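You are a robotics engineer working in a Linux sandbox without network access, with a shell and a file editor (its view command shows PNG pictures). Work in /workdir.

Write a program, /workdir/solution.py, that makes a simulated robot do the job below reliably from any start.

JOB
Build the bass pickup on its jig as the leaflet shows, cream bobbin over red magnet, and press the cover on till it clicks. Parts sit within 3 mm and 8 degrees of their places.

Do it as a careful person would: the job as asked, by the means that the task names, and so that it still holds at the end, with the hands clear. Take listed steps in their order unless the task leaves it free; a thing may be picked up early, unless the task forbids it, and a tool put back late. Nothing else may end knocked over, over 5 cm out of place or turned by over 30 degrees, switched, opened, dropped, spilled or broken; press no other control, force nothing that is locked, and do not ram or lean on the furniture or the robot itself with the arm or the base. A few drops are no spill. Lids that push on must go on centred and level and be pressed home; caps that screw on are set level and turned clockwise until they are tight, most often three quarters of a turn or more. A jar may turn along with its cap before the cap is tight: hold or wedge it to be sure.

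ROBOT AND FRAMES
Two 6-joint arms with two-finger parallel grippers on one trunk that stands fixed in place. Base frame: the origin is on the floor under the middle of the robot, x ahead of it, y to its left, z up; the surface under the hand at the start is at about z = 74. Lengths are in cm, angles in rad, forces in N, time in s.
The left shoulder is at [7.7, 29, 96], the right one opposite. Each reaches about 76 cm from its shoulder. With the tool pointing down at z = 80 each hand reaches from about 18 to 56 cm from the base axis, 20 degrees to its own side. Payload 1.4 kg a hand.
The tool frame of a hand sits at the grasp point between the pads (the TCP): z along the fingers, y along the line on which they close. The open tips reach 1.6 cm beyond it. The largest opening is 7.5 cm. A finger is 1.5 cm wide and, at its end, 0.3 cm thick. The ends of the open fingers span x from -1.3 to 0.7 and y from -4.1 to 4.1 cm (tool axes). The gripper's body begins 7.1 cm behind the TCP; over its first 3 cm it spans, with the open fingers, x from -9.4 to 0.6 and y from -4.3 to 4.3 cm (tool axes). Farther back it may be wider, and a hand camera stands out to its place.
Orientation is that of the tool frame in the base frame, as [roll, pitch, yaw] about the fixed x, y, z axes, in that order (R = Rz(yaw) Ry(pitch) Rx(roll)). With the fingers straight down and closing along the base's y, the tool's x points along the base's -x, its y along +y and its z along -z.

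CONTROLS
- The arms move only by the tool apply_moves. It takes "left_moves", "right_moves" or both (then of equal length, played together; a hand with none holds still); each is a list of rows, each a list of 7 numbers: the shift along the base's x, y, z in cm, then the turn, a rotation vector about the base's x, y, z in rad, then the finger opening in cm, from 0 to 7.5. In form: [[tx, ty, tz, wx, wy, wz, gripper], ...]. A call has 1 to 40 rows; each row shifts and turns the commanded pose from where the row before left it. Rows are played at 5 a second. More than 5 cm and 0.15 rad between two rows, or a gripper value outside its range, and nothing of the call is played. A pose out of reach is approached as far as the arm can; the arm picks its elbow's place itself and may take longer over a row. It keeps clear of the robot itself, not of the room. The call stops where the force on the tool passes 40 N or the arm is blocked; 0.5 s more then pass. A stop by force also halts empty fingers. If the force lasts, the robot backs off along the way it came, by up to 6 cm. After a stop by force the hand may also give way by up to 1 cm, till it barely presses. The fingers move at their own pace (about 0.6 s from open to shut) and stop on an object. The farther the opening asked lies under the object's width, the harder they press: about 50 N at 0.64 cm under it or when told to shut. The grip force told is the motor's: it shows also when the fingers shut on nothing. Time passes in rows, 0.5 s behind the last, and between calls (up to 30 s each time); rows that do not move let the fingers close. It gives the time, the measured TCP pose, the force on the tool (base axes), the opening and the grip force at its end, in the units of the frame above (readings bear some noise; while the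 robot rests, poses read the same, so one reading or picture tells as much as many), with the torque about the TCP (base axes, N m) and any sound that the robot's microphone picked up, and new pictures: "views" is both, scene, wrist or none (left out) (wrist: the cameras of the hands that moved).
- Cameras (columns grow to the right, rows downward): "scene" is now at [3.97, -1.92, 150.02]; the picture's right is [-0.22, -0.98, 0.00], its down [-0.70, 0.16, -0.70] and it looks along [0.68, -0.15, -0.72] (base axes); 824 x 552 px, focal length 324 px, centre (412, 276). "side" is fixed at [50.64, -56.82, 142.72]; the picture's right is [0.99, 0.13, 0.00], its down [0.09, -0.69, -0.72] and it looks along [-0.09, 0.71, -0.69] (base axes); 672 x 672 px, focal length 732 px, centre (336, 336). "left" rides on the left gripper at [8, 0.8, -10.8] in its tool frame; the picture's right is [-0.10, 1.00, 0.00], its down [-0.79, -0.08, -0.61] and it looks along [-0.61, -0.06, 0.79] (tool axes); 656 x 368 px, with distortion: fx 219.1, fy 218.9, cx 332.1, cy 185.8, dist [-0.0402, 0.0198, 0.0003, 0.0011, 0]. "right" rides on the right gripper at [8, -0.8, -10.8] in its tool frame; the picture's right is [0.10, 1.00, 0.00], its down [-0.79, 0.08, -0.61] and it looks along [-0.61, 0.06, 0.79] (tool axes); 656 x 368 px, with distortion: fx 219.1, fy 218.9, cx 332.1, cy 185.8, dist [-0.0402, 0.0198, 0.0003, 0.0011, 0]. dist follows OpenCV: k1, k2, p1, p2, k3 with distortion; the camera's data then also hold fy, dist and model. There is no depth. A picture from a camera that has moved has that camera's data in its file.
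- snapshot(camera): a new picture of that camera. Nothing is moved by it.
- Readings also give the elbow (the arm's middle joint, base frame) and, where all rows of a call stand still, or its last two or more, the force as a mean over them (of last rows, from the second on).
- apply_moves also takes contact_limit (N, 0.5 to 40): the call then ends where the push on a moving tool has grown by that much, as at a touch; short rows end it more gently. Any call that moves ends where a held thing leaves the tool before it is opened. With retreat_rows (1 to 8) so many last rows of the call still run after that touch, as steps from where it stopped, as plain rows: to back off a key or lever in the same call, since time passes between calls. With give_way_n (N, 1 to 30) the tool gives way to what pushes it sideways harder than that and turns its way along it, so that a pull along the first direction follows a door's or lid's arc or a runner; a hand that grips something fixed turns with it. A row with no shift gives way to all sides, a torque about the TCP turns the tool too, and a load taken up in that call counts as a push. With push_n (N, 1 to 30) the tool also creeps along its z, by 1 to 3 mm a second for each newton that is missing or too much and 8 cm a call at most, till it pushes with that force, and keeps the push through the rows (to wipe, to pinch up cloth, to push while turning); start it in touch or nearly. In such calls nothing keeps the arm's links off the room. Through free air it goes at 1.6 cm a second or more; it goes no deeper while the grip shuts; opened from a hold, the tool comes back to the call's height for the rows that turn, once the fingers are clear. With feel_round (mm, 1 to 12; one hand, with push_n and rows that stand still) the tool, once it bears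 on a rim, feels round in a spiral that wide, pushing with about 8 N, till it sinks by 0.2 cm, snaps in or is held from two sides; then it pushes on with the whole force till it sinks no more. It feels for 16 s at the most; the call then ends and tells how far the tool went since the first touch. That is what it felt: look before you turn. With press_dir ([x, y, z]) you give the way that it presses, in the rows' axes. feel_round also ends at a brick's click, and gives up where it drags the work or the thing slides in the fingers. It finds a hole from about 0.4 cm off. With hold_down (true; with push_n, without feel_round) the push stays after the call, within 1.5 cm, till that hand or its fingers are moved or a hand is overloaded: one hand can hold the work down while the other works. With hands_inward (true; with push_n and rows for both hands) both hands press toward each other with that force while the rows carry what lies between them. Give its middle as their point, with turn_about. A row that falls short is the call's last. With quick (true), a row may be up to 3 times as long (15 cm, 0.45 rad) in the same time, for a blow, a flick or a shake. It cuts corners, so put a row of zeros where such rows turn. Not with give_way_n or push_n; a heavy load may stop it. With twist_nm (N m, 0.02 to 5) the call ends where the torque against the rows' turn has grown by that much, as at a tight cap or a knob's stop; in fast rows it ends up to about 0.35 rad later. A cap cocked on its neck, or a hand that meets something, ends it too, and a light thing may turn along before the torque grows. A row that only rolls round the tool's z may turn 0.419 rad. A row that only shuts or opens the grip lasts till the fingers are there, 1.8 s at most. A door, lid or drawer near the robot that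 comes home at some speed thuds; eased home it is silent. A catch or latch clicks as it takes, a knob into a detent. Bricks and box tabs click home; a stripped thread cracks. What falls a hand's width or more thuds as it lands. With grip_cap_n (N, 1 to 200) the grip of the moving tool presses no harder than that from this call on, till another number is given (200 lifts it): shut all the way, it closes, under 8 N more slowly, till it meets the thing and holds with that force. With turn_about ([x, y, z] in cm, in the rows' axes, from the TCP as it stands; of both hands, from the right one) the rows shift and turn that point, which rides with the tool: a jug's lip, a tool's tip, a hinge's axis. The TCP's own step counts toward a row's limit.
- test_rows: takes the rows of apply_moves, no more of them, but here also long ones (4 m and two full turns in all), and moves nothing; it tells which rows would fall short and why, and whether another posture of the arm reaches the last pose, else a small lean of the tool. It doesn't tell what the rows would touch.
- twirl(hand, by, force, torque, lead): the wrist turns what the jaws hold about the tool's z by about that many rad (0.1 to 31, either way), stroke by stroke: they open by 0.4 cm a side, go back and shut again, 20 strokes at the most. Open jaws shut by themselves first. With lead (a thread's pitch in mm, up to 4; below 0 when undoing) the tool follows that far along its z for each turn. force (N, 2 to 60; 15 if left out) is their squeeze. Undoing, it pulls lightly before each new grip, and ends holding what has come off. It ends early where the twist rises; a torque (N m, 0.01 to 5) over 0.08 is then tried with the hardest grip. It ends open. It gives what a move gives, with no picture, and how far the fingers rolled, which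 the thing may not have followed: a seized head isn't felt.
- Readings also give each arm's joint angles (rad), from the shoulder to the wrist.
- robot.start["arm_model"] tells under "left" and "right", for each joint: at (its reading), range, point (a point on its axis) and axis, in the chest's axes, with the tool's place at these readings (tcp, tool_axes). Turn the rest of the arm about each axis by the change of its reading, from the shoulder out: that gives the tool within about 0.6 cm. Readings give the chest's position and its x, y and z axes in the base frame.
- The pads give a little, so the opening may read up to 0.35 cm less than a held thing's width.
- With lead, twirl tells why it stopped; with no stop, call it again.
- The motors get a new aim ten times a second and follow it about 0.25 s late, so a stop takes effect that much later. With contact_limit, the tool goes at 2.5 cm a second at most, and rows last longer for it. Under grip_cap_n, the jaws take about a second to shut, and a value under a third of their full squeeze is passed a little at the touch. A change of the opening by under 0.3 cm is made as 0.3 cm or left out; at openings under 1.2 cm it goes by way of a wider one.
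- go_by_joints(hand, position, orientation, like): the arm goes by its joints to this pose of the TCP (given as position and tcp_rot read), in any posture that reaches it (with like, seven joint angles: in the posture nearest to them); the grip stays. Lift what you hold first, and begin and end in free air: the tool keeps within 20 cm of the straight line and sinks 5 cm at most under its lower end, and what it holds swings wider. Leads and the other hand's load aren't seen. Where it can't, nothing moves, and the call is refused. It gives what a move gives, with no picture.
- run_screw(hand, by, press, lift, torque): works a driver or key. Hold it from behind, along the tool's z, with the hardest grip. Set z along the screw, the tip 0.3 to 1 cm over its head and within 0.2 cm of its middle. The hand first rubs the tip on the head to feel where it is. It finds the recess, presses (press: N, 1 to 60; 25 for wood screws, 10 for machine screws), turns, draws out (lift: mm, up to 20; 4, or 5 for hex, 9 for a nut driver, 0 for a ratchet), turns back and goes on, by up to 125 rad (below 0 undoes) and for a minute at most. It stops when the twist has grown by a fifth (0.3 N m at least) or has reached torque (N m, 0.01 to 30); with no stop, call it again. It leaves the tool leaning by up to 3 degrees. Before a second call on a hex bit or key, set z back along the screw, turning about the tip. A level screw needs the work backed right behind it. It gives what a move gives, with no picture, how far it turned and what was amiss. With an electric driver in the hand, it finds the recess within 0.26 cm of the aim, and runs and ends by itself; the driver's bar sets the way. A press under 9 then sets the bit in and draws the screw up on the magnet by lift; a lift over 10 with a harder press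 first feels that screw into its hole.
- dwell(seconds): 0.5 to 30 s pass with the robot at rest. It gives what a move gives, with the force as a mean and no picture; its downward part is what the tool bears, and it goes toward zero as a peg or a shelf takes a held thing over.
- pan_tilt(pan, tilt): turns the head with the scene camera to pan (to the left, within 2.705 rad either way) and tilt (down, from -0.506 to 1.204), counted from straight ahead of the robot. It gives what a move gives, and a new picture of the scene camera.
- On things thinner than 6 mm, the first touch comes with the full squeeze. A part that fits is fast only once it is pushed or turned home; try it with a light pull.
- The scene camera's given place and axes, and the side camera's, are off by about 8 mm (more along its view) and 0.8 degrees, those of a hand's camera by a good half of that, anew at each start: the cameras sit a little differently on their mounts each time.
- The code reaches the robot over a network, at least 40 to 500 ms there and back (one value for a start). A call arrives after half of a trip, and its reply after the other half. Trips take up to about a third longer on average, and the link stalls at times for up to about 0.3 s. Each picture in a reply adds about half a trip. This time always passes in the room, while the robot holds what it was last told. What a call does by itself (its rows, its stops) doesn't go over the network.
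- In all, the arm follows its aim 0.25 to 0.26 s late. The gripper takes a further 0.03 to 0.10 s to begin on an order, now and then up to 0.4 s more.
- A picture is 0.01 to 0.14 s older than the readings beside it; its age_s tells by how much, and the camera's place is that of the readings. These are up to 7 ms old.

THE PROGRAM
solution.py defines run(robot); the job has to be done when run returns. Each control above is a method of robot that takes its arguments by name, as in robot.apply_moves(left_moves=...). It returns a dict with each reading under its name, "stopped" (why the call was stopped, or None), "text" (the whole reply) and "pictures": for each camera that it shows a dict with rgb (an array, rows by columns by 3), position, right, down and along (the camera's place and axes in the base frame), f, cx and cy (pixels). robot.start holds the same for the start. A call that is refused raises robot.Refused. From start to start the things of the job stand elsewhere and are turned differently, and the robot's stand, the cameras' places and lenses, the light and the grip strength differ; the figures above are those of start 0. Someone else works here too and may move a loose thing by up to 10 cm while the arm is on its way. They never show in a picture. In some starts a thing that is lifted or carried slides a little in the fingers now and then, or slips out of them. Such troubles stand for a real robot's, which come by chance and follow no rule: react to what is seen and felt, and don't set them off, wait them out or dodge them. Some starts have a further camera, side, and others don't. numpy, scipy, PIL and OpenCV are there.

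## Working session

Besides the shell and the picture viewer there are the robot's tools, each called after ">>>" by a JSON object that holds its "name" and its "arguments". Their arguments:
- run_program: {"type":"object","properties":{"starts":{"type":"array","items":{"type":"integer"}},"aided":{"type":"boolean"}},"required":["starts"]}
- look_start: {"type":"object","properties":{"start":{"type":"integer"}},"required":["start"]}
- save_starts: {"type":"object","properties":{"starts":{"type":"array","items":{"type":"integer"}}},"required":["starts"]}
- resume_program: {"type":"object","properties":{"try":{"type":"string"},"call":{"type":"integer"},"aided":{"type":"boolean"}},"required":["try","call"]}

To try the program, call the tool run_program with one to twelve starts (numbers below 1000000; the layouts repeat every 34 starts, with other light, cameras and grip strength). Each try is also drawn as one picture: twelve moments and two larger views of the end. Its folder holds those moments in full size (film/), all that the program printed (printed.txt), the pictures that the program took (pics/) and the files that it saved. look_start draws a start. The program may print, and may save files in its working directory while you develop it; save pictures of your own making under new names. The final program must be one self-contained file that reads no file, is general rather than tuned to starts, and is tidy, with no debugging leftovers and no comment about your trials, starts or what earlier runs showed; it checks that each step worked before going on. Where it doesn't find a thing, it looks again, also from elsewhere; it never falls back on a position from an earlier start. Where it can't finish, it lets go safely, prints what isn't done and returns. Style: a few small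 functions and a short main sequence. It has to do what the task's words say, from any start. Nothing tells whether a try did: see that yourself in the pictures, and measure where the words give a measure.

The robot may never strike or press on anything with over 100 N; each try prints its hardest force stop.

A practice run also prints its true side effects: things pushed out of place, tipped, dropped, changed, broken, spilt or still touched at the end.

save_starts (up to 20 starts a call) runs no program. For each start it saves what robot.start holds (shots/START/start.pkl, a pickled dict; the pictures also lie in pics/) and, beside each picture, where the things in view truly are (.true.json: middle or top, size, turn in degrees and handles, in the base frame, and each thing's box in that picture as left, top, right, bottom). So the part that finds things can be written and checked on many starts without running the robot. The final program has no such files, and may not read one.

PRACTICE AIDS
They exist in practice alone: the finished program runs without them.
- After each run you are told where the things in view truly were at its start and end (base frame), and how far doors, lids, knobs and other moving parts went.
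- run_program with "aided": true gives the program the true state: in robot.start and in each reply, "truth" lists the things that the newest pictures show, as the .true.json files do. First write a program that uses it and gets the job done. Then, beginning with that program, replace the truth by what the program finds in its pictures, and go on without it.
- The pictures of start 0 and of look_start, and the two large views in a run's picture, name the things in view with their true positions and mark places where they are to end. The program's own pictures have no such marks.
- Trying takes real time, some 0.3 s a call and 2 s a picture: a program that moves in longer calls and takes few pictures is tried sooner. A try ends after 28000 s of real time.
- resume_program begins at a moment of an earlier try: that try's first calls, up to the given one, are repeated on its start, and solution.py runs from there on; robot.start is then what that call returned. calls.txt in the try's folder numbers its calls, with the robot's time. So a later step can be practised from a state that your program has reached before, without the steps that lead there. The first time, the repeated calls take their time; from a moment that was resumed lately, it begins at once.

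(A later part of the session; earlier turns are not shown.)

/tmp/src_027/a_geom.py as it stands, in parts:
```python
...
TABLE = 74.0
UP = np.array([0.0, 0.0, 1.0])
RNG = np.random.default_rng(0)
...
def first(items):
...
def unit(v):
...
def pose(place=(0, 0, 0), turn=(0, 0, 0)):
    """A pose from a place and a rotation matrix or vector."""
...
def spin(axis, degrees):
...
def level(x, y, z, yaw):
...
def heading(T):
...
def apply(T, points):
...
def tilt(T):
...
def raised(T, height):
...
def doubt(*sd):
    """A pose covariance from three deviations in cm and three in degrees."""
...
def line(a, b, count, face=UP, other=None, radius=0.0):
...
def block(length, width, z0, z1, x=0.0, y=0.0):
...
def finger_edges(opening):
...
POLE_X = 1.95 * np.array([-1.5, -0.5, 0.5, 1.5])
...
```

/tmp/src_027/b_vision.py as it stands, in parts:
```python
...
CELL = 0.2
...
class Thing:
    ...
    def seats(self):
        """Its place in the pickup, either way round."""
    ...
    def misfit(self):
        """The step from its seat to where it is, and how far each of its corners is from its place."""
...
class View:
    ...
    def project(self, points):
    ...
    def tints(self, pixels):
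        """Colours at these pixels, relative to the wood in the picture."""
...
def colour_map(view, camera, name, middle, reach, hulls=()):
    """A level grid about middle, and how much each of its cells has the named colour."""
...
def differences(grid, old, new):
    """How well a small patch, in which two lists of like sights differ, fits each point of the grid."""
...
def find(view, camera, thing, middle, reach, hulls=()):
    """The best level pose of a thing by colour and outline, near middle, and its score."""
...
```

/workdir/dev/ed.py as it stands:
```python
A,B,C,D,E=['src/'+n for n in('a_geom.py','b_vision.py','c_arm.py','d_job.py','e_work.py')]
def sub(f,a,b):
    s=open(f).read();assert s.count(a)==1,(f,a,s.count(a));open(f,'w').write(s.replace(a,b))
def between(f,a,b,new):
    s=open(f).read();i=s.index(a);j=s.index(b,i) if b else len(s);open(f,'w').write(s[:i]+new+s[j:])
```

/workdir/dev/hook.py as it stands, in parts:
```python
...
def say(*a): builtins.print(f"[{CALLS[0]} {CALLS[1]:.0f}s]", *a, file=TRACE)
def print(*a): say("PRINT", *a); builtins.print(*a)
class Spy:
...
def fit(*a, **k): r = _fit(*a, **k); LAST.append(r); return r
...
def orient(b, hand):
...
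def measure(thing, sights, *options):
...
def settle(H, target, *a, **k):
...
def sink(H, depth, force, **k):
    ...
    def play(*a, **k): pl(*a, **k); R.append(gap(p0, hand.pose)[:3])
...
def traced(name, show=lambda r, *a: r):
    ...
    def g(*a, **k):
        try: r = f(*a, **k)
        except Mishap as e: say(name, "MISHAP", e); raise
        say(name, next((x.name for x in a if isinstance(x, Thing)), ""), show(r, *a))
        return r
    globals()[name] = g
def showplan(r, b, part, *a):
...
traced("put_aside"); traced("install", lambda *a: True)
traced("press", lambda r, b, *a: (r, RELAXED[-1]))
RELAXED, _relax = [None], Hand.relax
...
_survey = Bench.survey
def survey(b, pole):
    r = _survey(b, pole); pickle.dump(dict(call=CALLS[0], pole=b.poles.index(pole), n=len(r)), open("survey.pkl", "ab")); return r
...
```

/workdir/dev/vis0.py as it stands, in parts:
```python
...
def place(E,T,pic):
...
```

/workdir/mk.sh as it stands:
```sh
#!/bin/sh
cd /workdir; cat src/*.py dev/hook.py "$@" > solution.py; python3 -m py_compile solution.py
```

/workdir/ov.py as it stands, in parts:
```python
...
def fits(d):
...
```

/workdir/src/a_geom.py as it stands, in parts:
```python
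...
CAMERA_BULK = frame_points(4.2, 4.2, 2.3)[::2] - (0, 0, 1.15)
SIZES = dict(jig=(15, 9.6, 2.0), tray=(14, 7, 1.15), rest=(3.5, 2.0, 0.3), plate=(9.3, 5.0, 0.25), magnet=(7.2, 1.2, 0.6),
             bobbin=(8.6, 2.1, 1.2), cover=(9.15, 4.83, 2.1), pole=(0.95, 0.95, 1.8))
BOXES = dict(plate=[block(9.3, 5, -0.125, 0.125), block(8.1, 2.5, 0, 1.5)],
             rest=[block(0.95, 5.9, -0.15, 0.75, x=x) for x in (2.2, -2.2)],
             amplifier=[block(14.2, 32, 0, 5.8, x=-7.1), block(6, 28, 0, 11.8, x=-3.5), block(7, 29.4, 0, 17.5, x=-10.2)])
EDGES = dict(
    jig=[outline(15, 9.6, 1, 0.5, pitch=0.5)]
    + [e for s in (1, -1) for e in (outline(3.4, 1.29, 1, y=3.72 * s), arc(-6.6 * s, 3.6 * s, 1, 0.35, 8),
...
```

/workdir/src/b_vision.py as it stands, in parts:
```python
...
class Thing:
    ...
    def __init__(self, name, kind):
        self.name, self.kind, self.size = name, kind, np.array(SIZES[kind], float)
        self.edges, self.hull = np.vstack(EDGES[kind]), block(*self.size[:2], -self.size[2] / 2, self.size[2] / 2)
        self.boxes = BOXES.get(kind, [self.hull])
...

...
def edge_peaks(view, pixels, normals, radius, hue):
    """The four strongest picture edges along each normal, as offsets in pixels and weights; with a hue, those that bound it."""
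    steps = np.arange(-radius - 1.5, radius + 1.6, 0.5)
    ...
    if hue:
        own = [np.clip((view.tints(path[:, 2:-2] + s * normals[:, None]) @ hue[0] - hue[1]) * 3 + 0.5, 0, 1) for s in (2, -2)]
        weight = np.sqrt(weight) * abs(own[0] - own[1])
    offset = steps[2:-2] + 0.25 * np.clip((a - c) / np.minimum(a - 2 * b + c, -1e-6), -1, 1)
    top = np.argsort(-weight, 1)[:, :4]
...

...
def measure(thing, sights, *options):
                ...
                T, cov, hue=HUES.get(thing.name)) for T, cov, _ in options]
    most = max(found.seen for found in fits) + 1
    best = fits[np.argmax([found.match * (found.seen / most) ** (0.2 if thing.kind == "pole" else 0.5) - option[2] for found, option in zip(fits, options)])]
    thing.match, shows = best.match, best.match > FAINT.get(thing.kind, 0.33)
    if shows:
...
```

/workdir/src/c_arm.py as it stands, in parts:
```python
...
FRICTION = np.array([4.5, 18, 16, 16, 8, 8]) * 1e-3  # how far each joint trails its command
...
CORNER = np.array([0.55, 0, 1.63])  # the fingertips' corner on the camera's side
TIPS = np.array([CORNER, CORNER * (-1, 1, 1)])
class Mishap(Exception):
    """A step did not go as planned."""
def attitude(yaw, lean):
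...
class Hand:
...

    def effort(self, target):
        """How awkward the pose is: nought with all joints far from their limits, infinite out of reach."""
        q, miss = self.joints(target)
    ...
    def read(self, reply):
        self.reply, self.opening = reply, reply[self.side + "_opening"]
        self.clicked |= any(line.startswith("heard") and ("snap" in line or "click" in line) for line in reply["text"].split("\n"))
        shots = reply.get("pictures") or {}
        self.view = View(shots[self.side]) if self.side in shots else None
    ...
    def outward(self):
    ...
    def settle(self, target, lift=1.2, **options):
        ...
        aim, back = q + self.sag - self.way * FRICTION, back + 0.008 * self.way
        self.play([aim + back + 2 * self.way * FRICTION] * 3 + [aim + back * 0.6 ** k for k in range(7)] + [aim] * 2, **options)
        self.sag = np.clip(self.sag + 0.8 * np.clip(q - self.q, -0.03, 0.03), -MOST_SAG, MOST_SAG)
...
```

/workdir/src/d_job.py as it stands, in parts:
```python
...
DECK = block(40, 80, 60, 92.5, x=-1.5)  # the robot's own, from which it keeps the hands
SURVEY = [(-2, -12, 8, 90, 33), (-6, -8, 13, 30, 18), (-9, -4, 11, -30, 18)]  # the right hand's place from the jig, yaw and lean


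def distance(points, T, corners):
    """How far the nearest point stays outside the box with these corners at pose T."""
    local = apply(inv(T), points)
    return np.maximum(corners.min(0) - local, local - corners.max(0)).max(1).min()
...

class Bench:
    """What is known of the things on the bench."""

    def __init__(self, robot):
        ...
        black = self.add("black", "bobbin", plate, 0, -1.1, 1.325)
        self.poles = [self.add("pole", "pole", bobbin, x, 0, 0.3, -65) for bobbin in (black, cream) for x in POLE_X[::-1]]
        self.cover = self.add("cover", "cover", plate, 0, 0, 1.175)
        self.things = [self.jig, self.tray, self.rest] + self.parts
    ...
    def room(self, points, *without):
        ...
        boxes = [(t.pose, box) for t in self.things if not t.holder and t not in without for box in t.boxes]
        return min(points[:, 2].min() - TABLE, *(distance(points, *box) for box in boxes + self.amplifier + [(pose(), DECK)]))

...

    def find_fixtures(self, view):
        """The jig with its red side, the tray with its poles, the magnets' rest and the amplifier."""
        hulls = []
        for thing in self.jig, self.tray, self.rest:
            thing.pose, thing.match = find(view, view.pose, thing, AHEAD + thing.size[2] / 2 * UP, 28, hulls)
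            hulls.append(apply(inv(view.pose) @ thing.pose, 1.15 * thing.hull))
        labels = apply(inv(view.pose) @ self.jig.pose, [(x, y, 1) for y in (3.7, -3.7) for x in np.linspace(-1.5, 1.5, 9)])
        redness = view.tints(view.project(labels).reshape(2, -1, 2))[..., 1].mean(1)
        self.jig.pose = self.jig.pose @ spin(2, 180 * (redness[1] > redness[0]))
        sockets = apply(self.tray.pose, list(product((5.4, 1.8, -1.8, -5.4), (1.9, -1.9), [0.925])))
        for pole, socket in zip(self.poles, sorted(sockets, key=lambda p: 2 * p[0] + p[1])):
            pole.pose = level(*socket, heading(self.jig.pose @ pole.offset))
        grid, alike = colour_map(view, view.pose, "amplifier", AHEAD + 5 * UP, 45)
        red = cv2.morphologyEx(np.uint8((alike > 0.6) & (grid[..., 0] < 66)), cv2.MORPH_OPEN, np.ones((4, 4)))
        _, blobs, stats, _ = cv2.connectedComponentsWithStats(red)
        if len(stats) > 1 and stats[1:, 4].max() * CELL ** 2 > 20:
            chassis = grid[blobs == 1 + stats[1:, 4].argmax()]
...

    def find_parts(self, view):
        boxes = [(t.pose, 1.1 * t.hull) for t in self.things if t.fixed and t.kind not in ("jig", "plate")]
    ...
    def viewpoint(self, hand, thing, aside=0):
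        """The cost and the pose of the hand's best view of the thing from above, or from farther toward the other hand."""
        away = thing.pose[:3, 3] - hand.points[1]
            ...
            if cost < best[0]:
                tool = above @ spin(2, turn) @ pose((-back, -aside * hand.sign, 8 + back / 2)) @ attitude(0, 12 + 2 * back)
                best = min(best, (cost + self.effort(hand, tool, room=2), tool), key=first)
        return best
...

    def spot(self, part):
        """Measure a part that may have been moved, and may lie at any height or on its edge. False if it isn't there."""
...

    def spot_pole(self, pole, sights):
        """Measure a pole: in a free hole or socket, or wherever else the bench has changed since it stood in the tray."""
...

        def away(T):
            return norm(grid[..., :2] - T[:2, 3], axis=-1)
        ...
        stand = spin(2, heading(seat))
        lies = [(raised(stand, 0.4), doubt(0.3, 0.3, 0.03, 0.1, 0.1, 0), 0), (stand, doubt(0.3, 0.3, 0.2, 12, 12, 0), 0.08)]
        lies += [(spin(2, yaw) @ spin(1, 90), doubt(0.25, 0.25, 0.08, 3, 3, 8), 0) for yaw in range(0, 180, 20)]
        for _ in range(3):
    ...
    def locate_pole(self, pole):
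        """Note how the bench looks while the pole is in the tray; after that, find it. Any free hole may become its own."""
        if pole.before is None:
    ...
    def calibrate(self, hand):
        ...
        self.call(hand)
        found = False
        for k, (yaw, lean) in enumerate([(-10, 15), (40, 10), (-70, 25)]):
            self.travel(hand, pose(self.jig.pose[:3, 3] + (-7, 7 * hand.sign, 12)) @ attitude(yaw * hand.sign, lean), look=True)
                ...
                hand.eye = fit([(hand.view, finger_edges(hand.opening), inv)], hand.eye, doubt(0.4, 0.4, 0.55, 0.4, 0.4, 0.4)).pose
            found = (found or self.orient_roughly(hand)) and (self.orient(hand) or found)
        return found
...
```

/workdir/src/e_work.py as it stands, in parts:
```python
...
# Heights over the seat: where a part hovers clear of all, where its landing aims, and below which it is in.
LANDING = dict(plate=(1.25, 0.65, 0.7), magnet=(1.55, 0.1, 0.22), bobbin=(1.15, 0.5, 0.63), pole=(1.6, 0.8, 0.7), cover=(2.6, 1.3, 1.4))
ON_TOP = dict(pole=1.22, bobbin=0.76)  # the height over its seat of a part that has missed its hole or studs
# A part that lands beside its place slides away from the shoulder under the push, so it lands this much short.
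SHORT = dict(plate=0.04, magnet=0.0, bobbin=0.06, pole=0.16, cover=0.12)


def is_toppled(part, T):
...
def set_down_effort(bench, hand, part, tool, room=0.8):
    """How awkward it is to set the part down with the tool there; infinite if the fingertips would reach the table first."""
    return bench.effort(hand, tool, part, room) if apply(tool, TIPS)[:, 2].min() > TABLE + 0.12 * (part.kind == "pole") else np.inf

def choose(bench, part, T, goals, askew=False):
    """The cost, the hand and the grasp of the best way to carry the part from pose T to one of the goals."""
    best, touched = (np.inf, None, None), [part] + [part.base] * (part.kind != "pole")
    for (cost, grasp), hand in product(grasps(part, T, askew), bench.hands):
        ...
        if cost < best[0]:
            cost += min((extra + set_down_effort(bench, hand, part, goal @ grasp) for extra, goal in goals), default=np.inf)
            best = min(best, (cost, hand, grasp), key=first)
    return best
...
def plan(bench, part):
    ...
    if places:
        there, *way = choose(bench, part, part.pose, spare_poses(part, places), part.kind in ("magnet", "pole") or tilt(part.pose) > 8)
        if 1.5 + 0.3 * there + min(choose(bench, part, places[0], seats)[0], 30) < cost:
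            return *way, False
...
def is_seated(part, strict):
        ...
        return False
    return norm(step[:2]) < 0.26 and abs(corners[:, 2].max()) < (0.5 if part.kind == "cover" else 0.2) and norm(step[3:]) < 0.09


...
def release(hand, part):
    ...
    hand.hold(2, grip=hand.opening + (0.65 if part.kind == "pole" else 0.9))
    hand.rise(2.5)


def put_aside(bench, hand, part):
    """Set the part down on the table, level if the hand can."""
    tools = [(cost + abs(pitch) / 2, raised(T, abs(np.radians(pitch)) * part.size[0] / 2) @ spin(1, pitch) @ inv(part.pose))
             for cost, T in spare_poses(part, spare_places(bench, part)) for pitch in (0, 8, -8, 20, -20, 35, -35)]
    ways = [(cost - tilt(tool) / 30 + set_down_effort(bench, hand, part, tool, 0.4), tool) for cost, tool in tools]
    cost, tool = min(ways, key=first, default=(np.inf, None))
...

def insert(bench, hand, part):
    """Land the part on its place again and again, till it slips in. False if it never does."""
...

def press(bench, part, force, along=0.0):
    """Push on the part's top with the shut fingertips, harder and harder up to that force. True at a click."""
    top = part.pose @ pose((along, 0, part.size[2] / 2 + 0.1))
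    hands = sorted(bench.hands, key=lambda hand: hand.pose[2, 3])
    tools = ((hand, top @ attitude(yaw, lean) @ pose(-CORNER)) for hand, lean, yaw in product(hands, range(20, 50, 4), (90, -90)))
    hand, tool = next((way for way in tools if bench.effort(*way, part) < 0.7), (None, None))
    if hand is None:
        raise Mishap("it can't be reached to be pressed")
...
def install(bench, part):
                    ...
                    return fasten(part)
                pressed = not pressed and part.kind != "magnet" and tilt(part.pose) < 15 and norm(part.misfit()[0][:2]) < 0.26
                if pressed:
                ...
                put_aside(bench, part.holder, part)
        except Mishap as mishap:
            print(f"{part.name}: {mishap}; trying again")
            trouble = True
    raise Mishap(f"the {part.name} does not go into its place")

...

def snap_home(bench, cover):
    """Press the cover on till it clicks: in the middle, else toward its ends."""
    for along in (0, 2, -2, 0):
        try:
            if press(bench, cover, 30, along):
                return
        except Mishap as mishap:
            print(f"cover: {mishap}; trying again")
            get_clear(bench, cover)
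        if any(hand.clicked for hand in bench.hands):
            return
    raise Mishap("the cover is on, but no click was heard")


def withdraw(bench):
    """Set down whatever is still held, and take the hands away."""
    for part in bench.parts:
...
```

```bash
cd /workdir; rm -rf /tmp/src_029; cp -r src /tmp/src_029; cat > /tmp/e.py <<'E'
exec(open('dev/ed.py').read())
between(A,'SIZES = dict(','EDGES = dict(','''SIZES = dict(jig=(15, 9.6, 2.0), tray=(14, 7, 1.15), rest=(3.5, 2.0, 0.3), plate=(9.3, 5.0, 0.25),
             magnet=(7.2, 1.2, 0.6), bobbin=(8.6, 2.1, 1.2), cover=(9.15, 4.83, 2.1), pole=(0.95, 0.95, 1.8))
BOXES = dict(plate=[block(9.3, 5, -0.125, 0.125), block(8.1, 2.5, 0, 1.5)],
             rest=[block(0.95, 5.9, -0.15, 0.75, x=x) for x in (2.2, -2.2)],
             amplifier=[block(14.2, 32, 0, 5.8, x=-7.1), block(6, 28, 0, 11.8, x=-3.5),
                        block(7, 29.4, 0, 17.5, x=-10.2)])
''')
sub(B,'''    """The four strongest picture edges along each normal, as offsets in pixels and weights; with a hue, those that bound it."""''',
'''    """Offsets and weights of the four strongest picture edges along each normal; with a hue, of those that bound it."""''')
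between(B,'        own = [np.clip(','    offset = steps','''        sides = [view.tints(path[:, 2:-2] + s * normals[:, None]) for s in (2, -2)]
        own = [np.clip((tints @ hue[0] - hue[1]) * 3 + 0.5, 0, 1) for tints in sides]
        weight = np.sqrt(weight) * abs(own[0] - own[1])
''')
between(B,'    most = max(found.seen','    thing.match, shows','''    most, power = max(found.seen for found in fits) + 1, 0.2 if thing.kind == "pole" else 0.5
    scores = [found.match * (found.seen / most) ** power - option[2] for found, option in zip(fits, options)]
    best = fits[np.argmax(scores)]
''')
sub(B,'''        self.edges, self.hull = np.vstack''','''        self.label = name if name == kind else f"{name} {kind}"
        self.edges, self.hull = np.vstack''')
sub(C,'''        self.clicked |= any(line.startswith("heard") and ("snap" in line or "click" in line) for line in reply["text"].split("\\n"))''',
'''        sounds = [text for text in reply["text"].split("\\n") if text.startswith("heard")]
        self.clicked |= any("snap" in sound or "click" in sound for sound in sounds)''')
sub(C,'''        self.play([aim + back + 2 * self.way * FRICTION] * 3 + [aim + back * 0.6 ** k for k in range(7)] + [aim] * 2, **options)''',
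'''        descent = [aim + back * 0.6 ** k for k in range(7)]
        self.play([aim + back + 2 * self.way * FRICTION] * 3 + descent + [aim] * 2, **options)''')

between(D,'SURVEY = [','\n\ndef distance','''# Where the right hand stands to see all round the jig: its place from the jig, its yaw and its lean.
SURVEY = [(-2, -12, 8, 90, 33), (-6, -8, 13, 30, 18), (-9, -4, 11, -30, 18)]
''')
sub(D,'''        self.poles = [self.add("pole", "pole", bobbin, x, 0, 0.3, -65) for bobbin in (black, cream) for x in POLE_X[::-1]]''',
'''        self.poles = [self.add("pole", "pole", bobbin, x, 0, 0.3, -65)
                      for bobbin, x in product((black, cream), POLE_X[::-1])]''')
between(D,'        return min(points[:, 2].min() - TABLE','\n    def effort','''        boxes += self.amplifier + [(pose(), DECK)]
        return min(points[:, 2].min() - TABLE, *(distance(points, *box) for box in boxes))
''')
between(D,'    def find_fixtures','    def find_parts','''    def find_fixtures(self, view):
        """The jig with its red side, the tray with its poles, the magnets' rest and the amplifier."""
        hulls = []
        for thing in self.jig, self.tray, self.rest:
            thing.pose, thing.match = find(view, view.pose, thing, AHEAD + thing.size[2] / 2 * UP, 28, hulls)
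            hulls.append(apply(inv(view.pose) @ thing.pose, 1.15 * thing.hull))
        labels = [(x, y, 1) for y in (3.7, -3.7) for x in np.linspace(-1.5, 1.5, 9)]
        pixels = view.project(apply(inv(view.pose) @ self.jig.pose, labels))
        redness = view.tints(pixels.reshape(2, -1, 2))[..., 1].mean(1)
        self.jig.pose = self.jig.pose @ spin(2, 180 * (redness[1] > redness[0]))
        sockets = apply(self.tray.pose, list(product((5.4, 1.8, -1.8, -5.4), (1.9, -1.9), [0.925])))
        for pole, socket in zip(self.poles, sorted(sockets, key=lambda p: 2 * p[0] + p[1])):
            pole.pose = level(*socket, heading(self.jig.pose @ pole.offset))
        self.amplifier = find_amplifier(view)

''')
sub(D,'''class Bench:
''','''def find_amplifier(view):
    """The boxes that stand for the amplifier, placed by its red chassis; none if that isn't in view."""
    grid, alike = colour_map(view, view.pose, "amplifier", AHEAD + 5 * UP, 45)
    red = cv2.morphologyEx(np.uint8((alike > 0.6) & (grid[..., 0] < 66)), cv2.MORPH_OPEN, np.ones((4, 4)))
    _, blobs, stats, _ = cv2.connectedComponentsWithStats(red)
    if len(stats) < 2 or stats[1:, 4].max() * CELL ** 2 <= 20:
        return []
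    chassis = grid[blobs == 1 + stats[1:, 4].argmax()]
    end = chassis[abs(chassis[:, 1]).argmin(), 1]
    return [(pose((chassis[:, 0].max(), end + np.copysign(16, end), TABLE)), box) for box in BOXES["amplifier"]]


class Bench:
''')
sub(D,'''"""The cost and the pose of the hand's best view of the thing from above, or from farther toward the other hand."""''','''"""The cost and the pose of the hand's best view of the thing from above, or from that far aside."""''')
sub(D,'''                tool = above @ spin(2, turn) @ pose((-back, -aside * hand.sign, 8 + back / 2)) @ attitude(0, 12 + 2 * back)
''','''                place = pose((-back, -aside * hand.sign, 8 + back / 2))
                tool = above @ spin(2, turn) @ place @ attitude(0, 12 + 2 * back)
''')
between(D,'    def spot(self, part):','    def survey','''    def guesses(self, part, camera):
        """Options for measuring a part that the camera sees in this direction: at any height, aslant, or seated."""
        seat = part.seats()[0]
        floors = [TABLE, TABLE + 1, TABLE + 2, seat[2, 3] + 0.2 - part.size[2] / 2]
        rolls = dict(magnet=(0, 90), bobbin=(0, 25, -25)).get(part.kind, [0])
        lies = [in_line(camera, part.pose, floor + part.size[2] / 2 + abs(roll) / 300) @ spin(0, roll)
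                for floor, roll in product(floors, rolls)]
        options = [(T, doubt(0.4, 0.4, 0.3, 7, 7, 4), 0.05 * (5 < tilt(T) < 45)) for T in lies]
        options.append((lies[0], doubt(0.4, 0.4, 0.06, 0.2, 0.2, 4), -0.1))
        options = [option for option in options if self.is_free(part, option[0])]
        if part.taken and norm(lies[-1][:2, 3] - seat[:2, 3]) < 1.5:
            options.append((seat, doubt(0.1, 0.1, 0.03, 0.1, 0.1, 0.7), -0.1))
        return options

    def spot(self, part):
        """Measure a part that may have been moved. False if it isn't about where it is taken to be."""
        hand = min(self.hands, key=lambda h: self.viewpoint(h, part)[0] + 2 * (h.pose[2, 3] > 98))
        cost, above = self.viewpoint(hand, part)
        if cost == np.inf:
            return False
        sights = self.near_sights(hand, part) + [self.look_from(hand, above, part)]
        guess, camera = self.search(hand, part, 11), (hand.pose @ hand.eye)[:3, 3]
        if guess is None:
            return False
        part.pose = guess
        cost, beside = self.viewpoint(hand, part, 10)
        if part.kind == "magnet" and len(sights) == 1 and cost < np.inf:
            sights.append(self.look_from(hand, beside, part))
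            self.look(hand, self.rest, doubt(0.4, 0.4, 0, 0, 0, 3))
        options = self.guesses(part, camera)
        if not options or not measure(part, sights, *options):
            return False
        roll = upright(part, part.pose)[0]
        if 0.5 < tilt(part.pose @ roll) < 4:
            flat = level(*part.pose[:3, 3], heading(part.pose)) @ inv(roll)
            measure(part, sights, (flat, doubt(0.2, 0.2, 0.2, 0.2, 0.2, 2), 0))
        return part is not self.cover or is_dark(hand, part)

''')
between(D,'    def spot_pole','        def away(T)','''    def changes(self, grid, old, new):
        """How much the bench has changed at each point of the grid, but for the cover's place."""
        rim = block(*self.cover.size[:2] + 0.5, -1, 1)
        masked = [(view, frame, hulls + [0.8 * apply(frame @ self.cover.pose, rim)]) for view, frame, hulls in old]
        return differences(grid, masked, new)

    def spot_pole(self, pole, sights):
        """Measure a pole: in a free hole or socket, or wherever the bench has changed since it stood in the tray."""
        (socket, old), grid, seat = pole.before, self.surface(), pole.seats()[0]
        change = self.changes(grid, old, sights)

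''')
sub(D,'''        lies = [(raised(stand, 0.4), doubt(0.3, 0.3, 0.03, 0.1, 0.1, 0), 0), (stand, doubt(0.3, 0.3, 0.2, 12, 12, 0), 0.08)]''',
'''        lies = [(raised(stand, 0.4), doubt(0.3, 0.3, 0.03, 0.1, 0.1, 0), 0),
                (stand, doubt(0.3, 0.3, 0.2, 12, 12, 0), 0.08)]''')
sub(D,'''"""Note how the bench looks while the pole is in the tray; after that, find it. Any free hole may become its own."""''','''"""Note how the bench looks while the pole is in the tray; after that, find it. Any free hole may be its own."""''')
between(D,'        found = False\n        for k, (yaw, lean)','            found = (found or','''        found, place = False, pose(self.jig.pose[:3, 3] + (-7, 7 * hand.sign, 12))
        for k, (yaw, lean) in enumerate([(-10, 15), (40, 10), (-70, 25)]):
            self.travel(hand, place @ attitude(yaw * hand.sign, lean), look=True)
            if k == 0:
                fingers = (hand.view, finger_edges(hand.opening), inv)
                hand.eye = fit([fingers], hand.eye, doubt(0.4, 0.4, 0.55, 0.4, 0.4, 0.4)).pose
''')

sub(E,'''bobbin=(1.15, 0.5, 0.63), pole=''','''bobbin=(1.15, 0.5, 0.63),
               pole=''')
between(E,'''    """How awkward it is to set the part down''','\n\ndef choose','''    """How awkward it is to set the part down with the tool there; infinite if the fingertips would land first."""
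    tips_clear = apply(tool, TIPS)[:, 2].min() > TABLE + 0.12 * (part.kind == "pole")
    return bench.effort(hand, tool, part, room) if tips_clear else np.inf
''')
sub(E,'''            cost += min((extra + set_down_effort(bench, hand, part, goal @ grasp) for extra, goal in goals), default=np.inf)
''','''            cost += min(extra + set_down_effort(bench, hand, part, goal @ grasp) for extra, goal in goals)
''')
sub(E,'''        there, *way = choose(bench, part, part.pose, spare_poses(part, places), part.kind in ("magnet", "pole") or tilt(part.pose) > 8)
''','''        askew = part.kind in ("magnet", "pole") or tilt(part.pose) > 8
        there, *way = choose(bench, part, part.pose, spare_poses(part, places), askew)
''')
sub(E,'''    return norm(step[:2]) < 0.26 and abs(corners[:, 2].max()) < (0.5 if part.kind == "cover" else 0.2) and norm(step[3:]) < 0.09
''','''    is_down = abs(corners[:, 2].max()) < (0.5 if part.kind == "cover" else 0.2)
    return is_down and norm(step[:2]) < 0.26 and norm(step[3:]) < 0.09


def is_stuck(part):
    """Whether a part that isn't seated stands so near over its place that a light push may do."""
    return part.kind != "magnet" and tilt(part.pose) < 15 and norm(part.misfit()[0][:2]) < 0.26
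''')
between(E,'    tools = [(cost + abs(pitch) / 2','    ways = [','''    pitches = [(abs(pitch) / 2, abs(np.radians(pitch)) * part.size[0] / 2, spin(1, pitch))
               for pitch in (0, 8, -8, 20, -20, 35, -35)]
    tools = [(cost + extra, raised(T, height) @ turn @ inv(part.pose))
             for (cost, T), (extra, height, turn) in product(spare_poses(part, spare_places(bench, part)), pitches)]
''')
between(E,'def insert(','def press(','''def has_slipped_in(part):
    """Whether the part, still in the fingers, has gone down into its place."""
    step, corners = part.misfit()
    between_ribs = part.kind != "magnet" or abs(corners[:, 1]).max() < 0.1
    return corners[:, 2].max() < LANDING[part.kind][2] and norm(step[:2]) < 0.5 and between_ribs


def better_lead(hand, part, lead):
    """How far aside to hover after a landing that has missed."""
    step = part.misfit()[0]
    if part.kind == "magnet":
        return np.clip(lead - 0.5 * step[:2], -0.2, 0.2)
    if abs(step[2] / ON_TOP.get(part.kind, np.inf) - 1) < 0.2:  # its known height tells how far it is from the camera
        ray = hand.pose[:3, :3] @ (part.pose - hand.eye)[:3, 3]
        return 0.8 * (step[2] - ON_TOP[part.kind]) * ray[:2] / ray[2] - SHORT[part.kind] * hand.outward()
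    return lead


def insert(bench, hand, part):
    """Land the part on its place again and again, till it slips in. False if it never does."""
    side = np.argmin([bench.effort(hand, T @ inv(part.pose), part, 0.4) for T in part.seats()])

    def aim(height, aside=(0, 0)):
        return pose((*aside, height)) @ part.seats()[side] @ inv(part.pose)

    def well_held():
        too_deep = part.kind == "magnet" and apply(inv(part.pose), CORNER)[2] < -0.25
        return bench.effort(hand, aim(0), part, 0.4) < 7 and not too_deep

    if not well_held():
        return False
    high, low, _ = LANDING[part.kind]
    bench.travel(hand, aim(high + 1.5), look=True)
    check_grip(bench, hand, part)
    hand.settle(aim(high + 0.6))
    lead = -SHORT[part.kind] * hand.outward()
    sweep = unit((hand.pose @ hand.eye)[:2, 2]) * (part.kind not in ("magnet", "pole"))
    for attempt, depth in enumerate(DEPTHS):
        if not well_held():
            break
        if hover(bench, hand, part, aim, lead + depth * sweep + RNG.normal(0, min(0.03 * attempt, 0.06), 2)):
            hand.sink(max(part.misfit()[0][2] - low, 0.2), 2, look=True)
            if bench.orient(hand):
                if has_slipped_in(part):
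                    return True
                lead = better_lead(hand, part, lead)
    hand.rise(2)
    return False


''')
sub(E,'''cover=0.12)
''','''cover=0.12)
DEPTHS = (0, 0, 0.1, -0.1, 0, 0.2, -0.2, 0.1, -0.1)  # landings spread along the line of sight, where it is least sure
''')
sub(E,'''    tools = ((hand, top @ attitude(yaw, lean) @ pose(-CORNER)) for hand, lean, yaw in product(hands, range(20, 50, 4), (90, -90)))
''','''    tools = ((hand, top @ attitude(yaw, lean) @ pose(-CORNER))
             for hand, lean, yaw in product(hands, range(20, 50, 4), (90, -90)))
''')
sub(E,'''pressed = not pressed and part.kind != "magnet" and tilt(part.pose) < 15 and norm(part.misfit()[0][:2]) < 0.26''','''pressed = not pressed and is_stuck(part)''')
sub(E,'''print(f"{part.name}: {mishap}; trying again")''','''print(f"{part.label}: {mishap}; trying again")''')
sub(E,'''f"the {part.name} does not go''','''f"the {part.label} does not go''')
between(E,'def snap_home','def withdraw','''def snap_home(bench, cover):
    """Press the cover on till it clicks: in the middle, else toward its ends."""
    for along in (0, 2, -2, 0):
        try:
            press(bench, cover, 30, along)
        except Mishap as mishap:
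            print(f"pressing the cover: {mishap}")
            get_clear(bench, cover)
        if any(hand.clicked for hand in bench.hands):
            return
        cover.fixed = False
        install(bench, cover)
    raise Mishap("the cover is on, but no click was heard")


''')
sub(E,'''def press(bench, part, force, along=0.0):
    """Push on the part's top with the shut fingertips, harder and harder up to that force. True at a click."""''','''def press(bench, part, force, along=0.0):
    """Push on the part's top with the shut fingertips, harder and harder, up to that force or till it clicks."""''')
sub(E,'''    hand.rise(2.5)
    return hand.clicked
''','''    hand.rise(2.5)
''')
between(E,'    except Mishap as mishap:\n        print(f"Not done',None,'''    except Exception as trouble:  # whatever it is, the hands must let go and get clear
        missing = [part.label for part in bench.parts if not part.fixed]
        print(f"Not done: {trouble}. Not in place:", ", ".join(missing) or "nothing")
    withdraw(bench)
''')
sub('dev/hook.py','''traced("press", lambda r, b, *a: (r, RELAXED[-1]))''','''traced("press", lambda r, b, *a: (any(h.clicked for h in b.hands), RELAXED[-1]))''')
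sub('dev/hook.py','''        except Mishap as e: say(name, "MISHAP", e); raise
''','''        except Mishap as e: say(name, "MISHAP", e); raise
        except Exception:
            import traceback; say("Error", traceback.format_exc()); raise
''')
E
python3 /tmp/e.py; ./mk.sh; for f in src/*.py; do awk -v f=$f 'length>120{print f":"NR": "$0}' $f; done; grep -n "clicked" src/*.py
```

```text
src/c_arm.py:39:        self.sag, self.way, self.grip, self.clicked = np.zeros(6), np.zeros(6), 7.5, False
src/c_arm.py:100:        self.clicked |= any("snap" in sound or "click" in sound for sound in sounds)
src/e_work.py:277:    hand.clicked = False
src/e_work.py:281:        if hand.clicked or hand.lead() > 13.5:
src/e_work.py:353:        if any(hand.clicked for hand in bench.hands):
src/e_work.py:380:        print("The pickup is built and its cover has clicked.")
```

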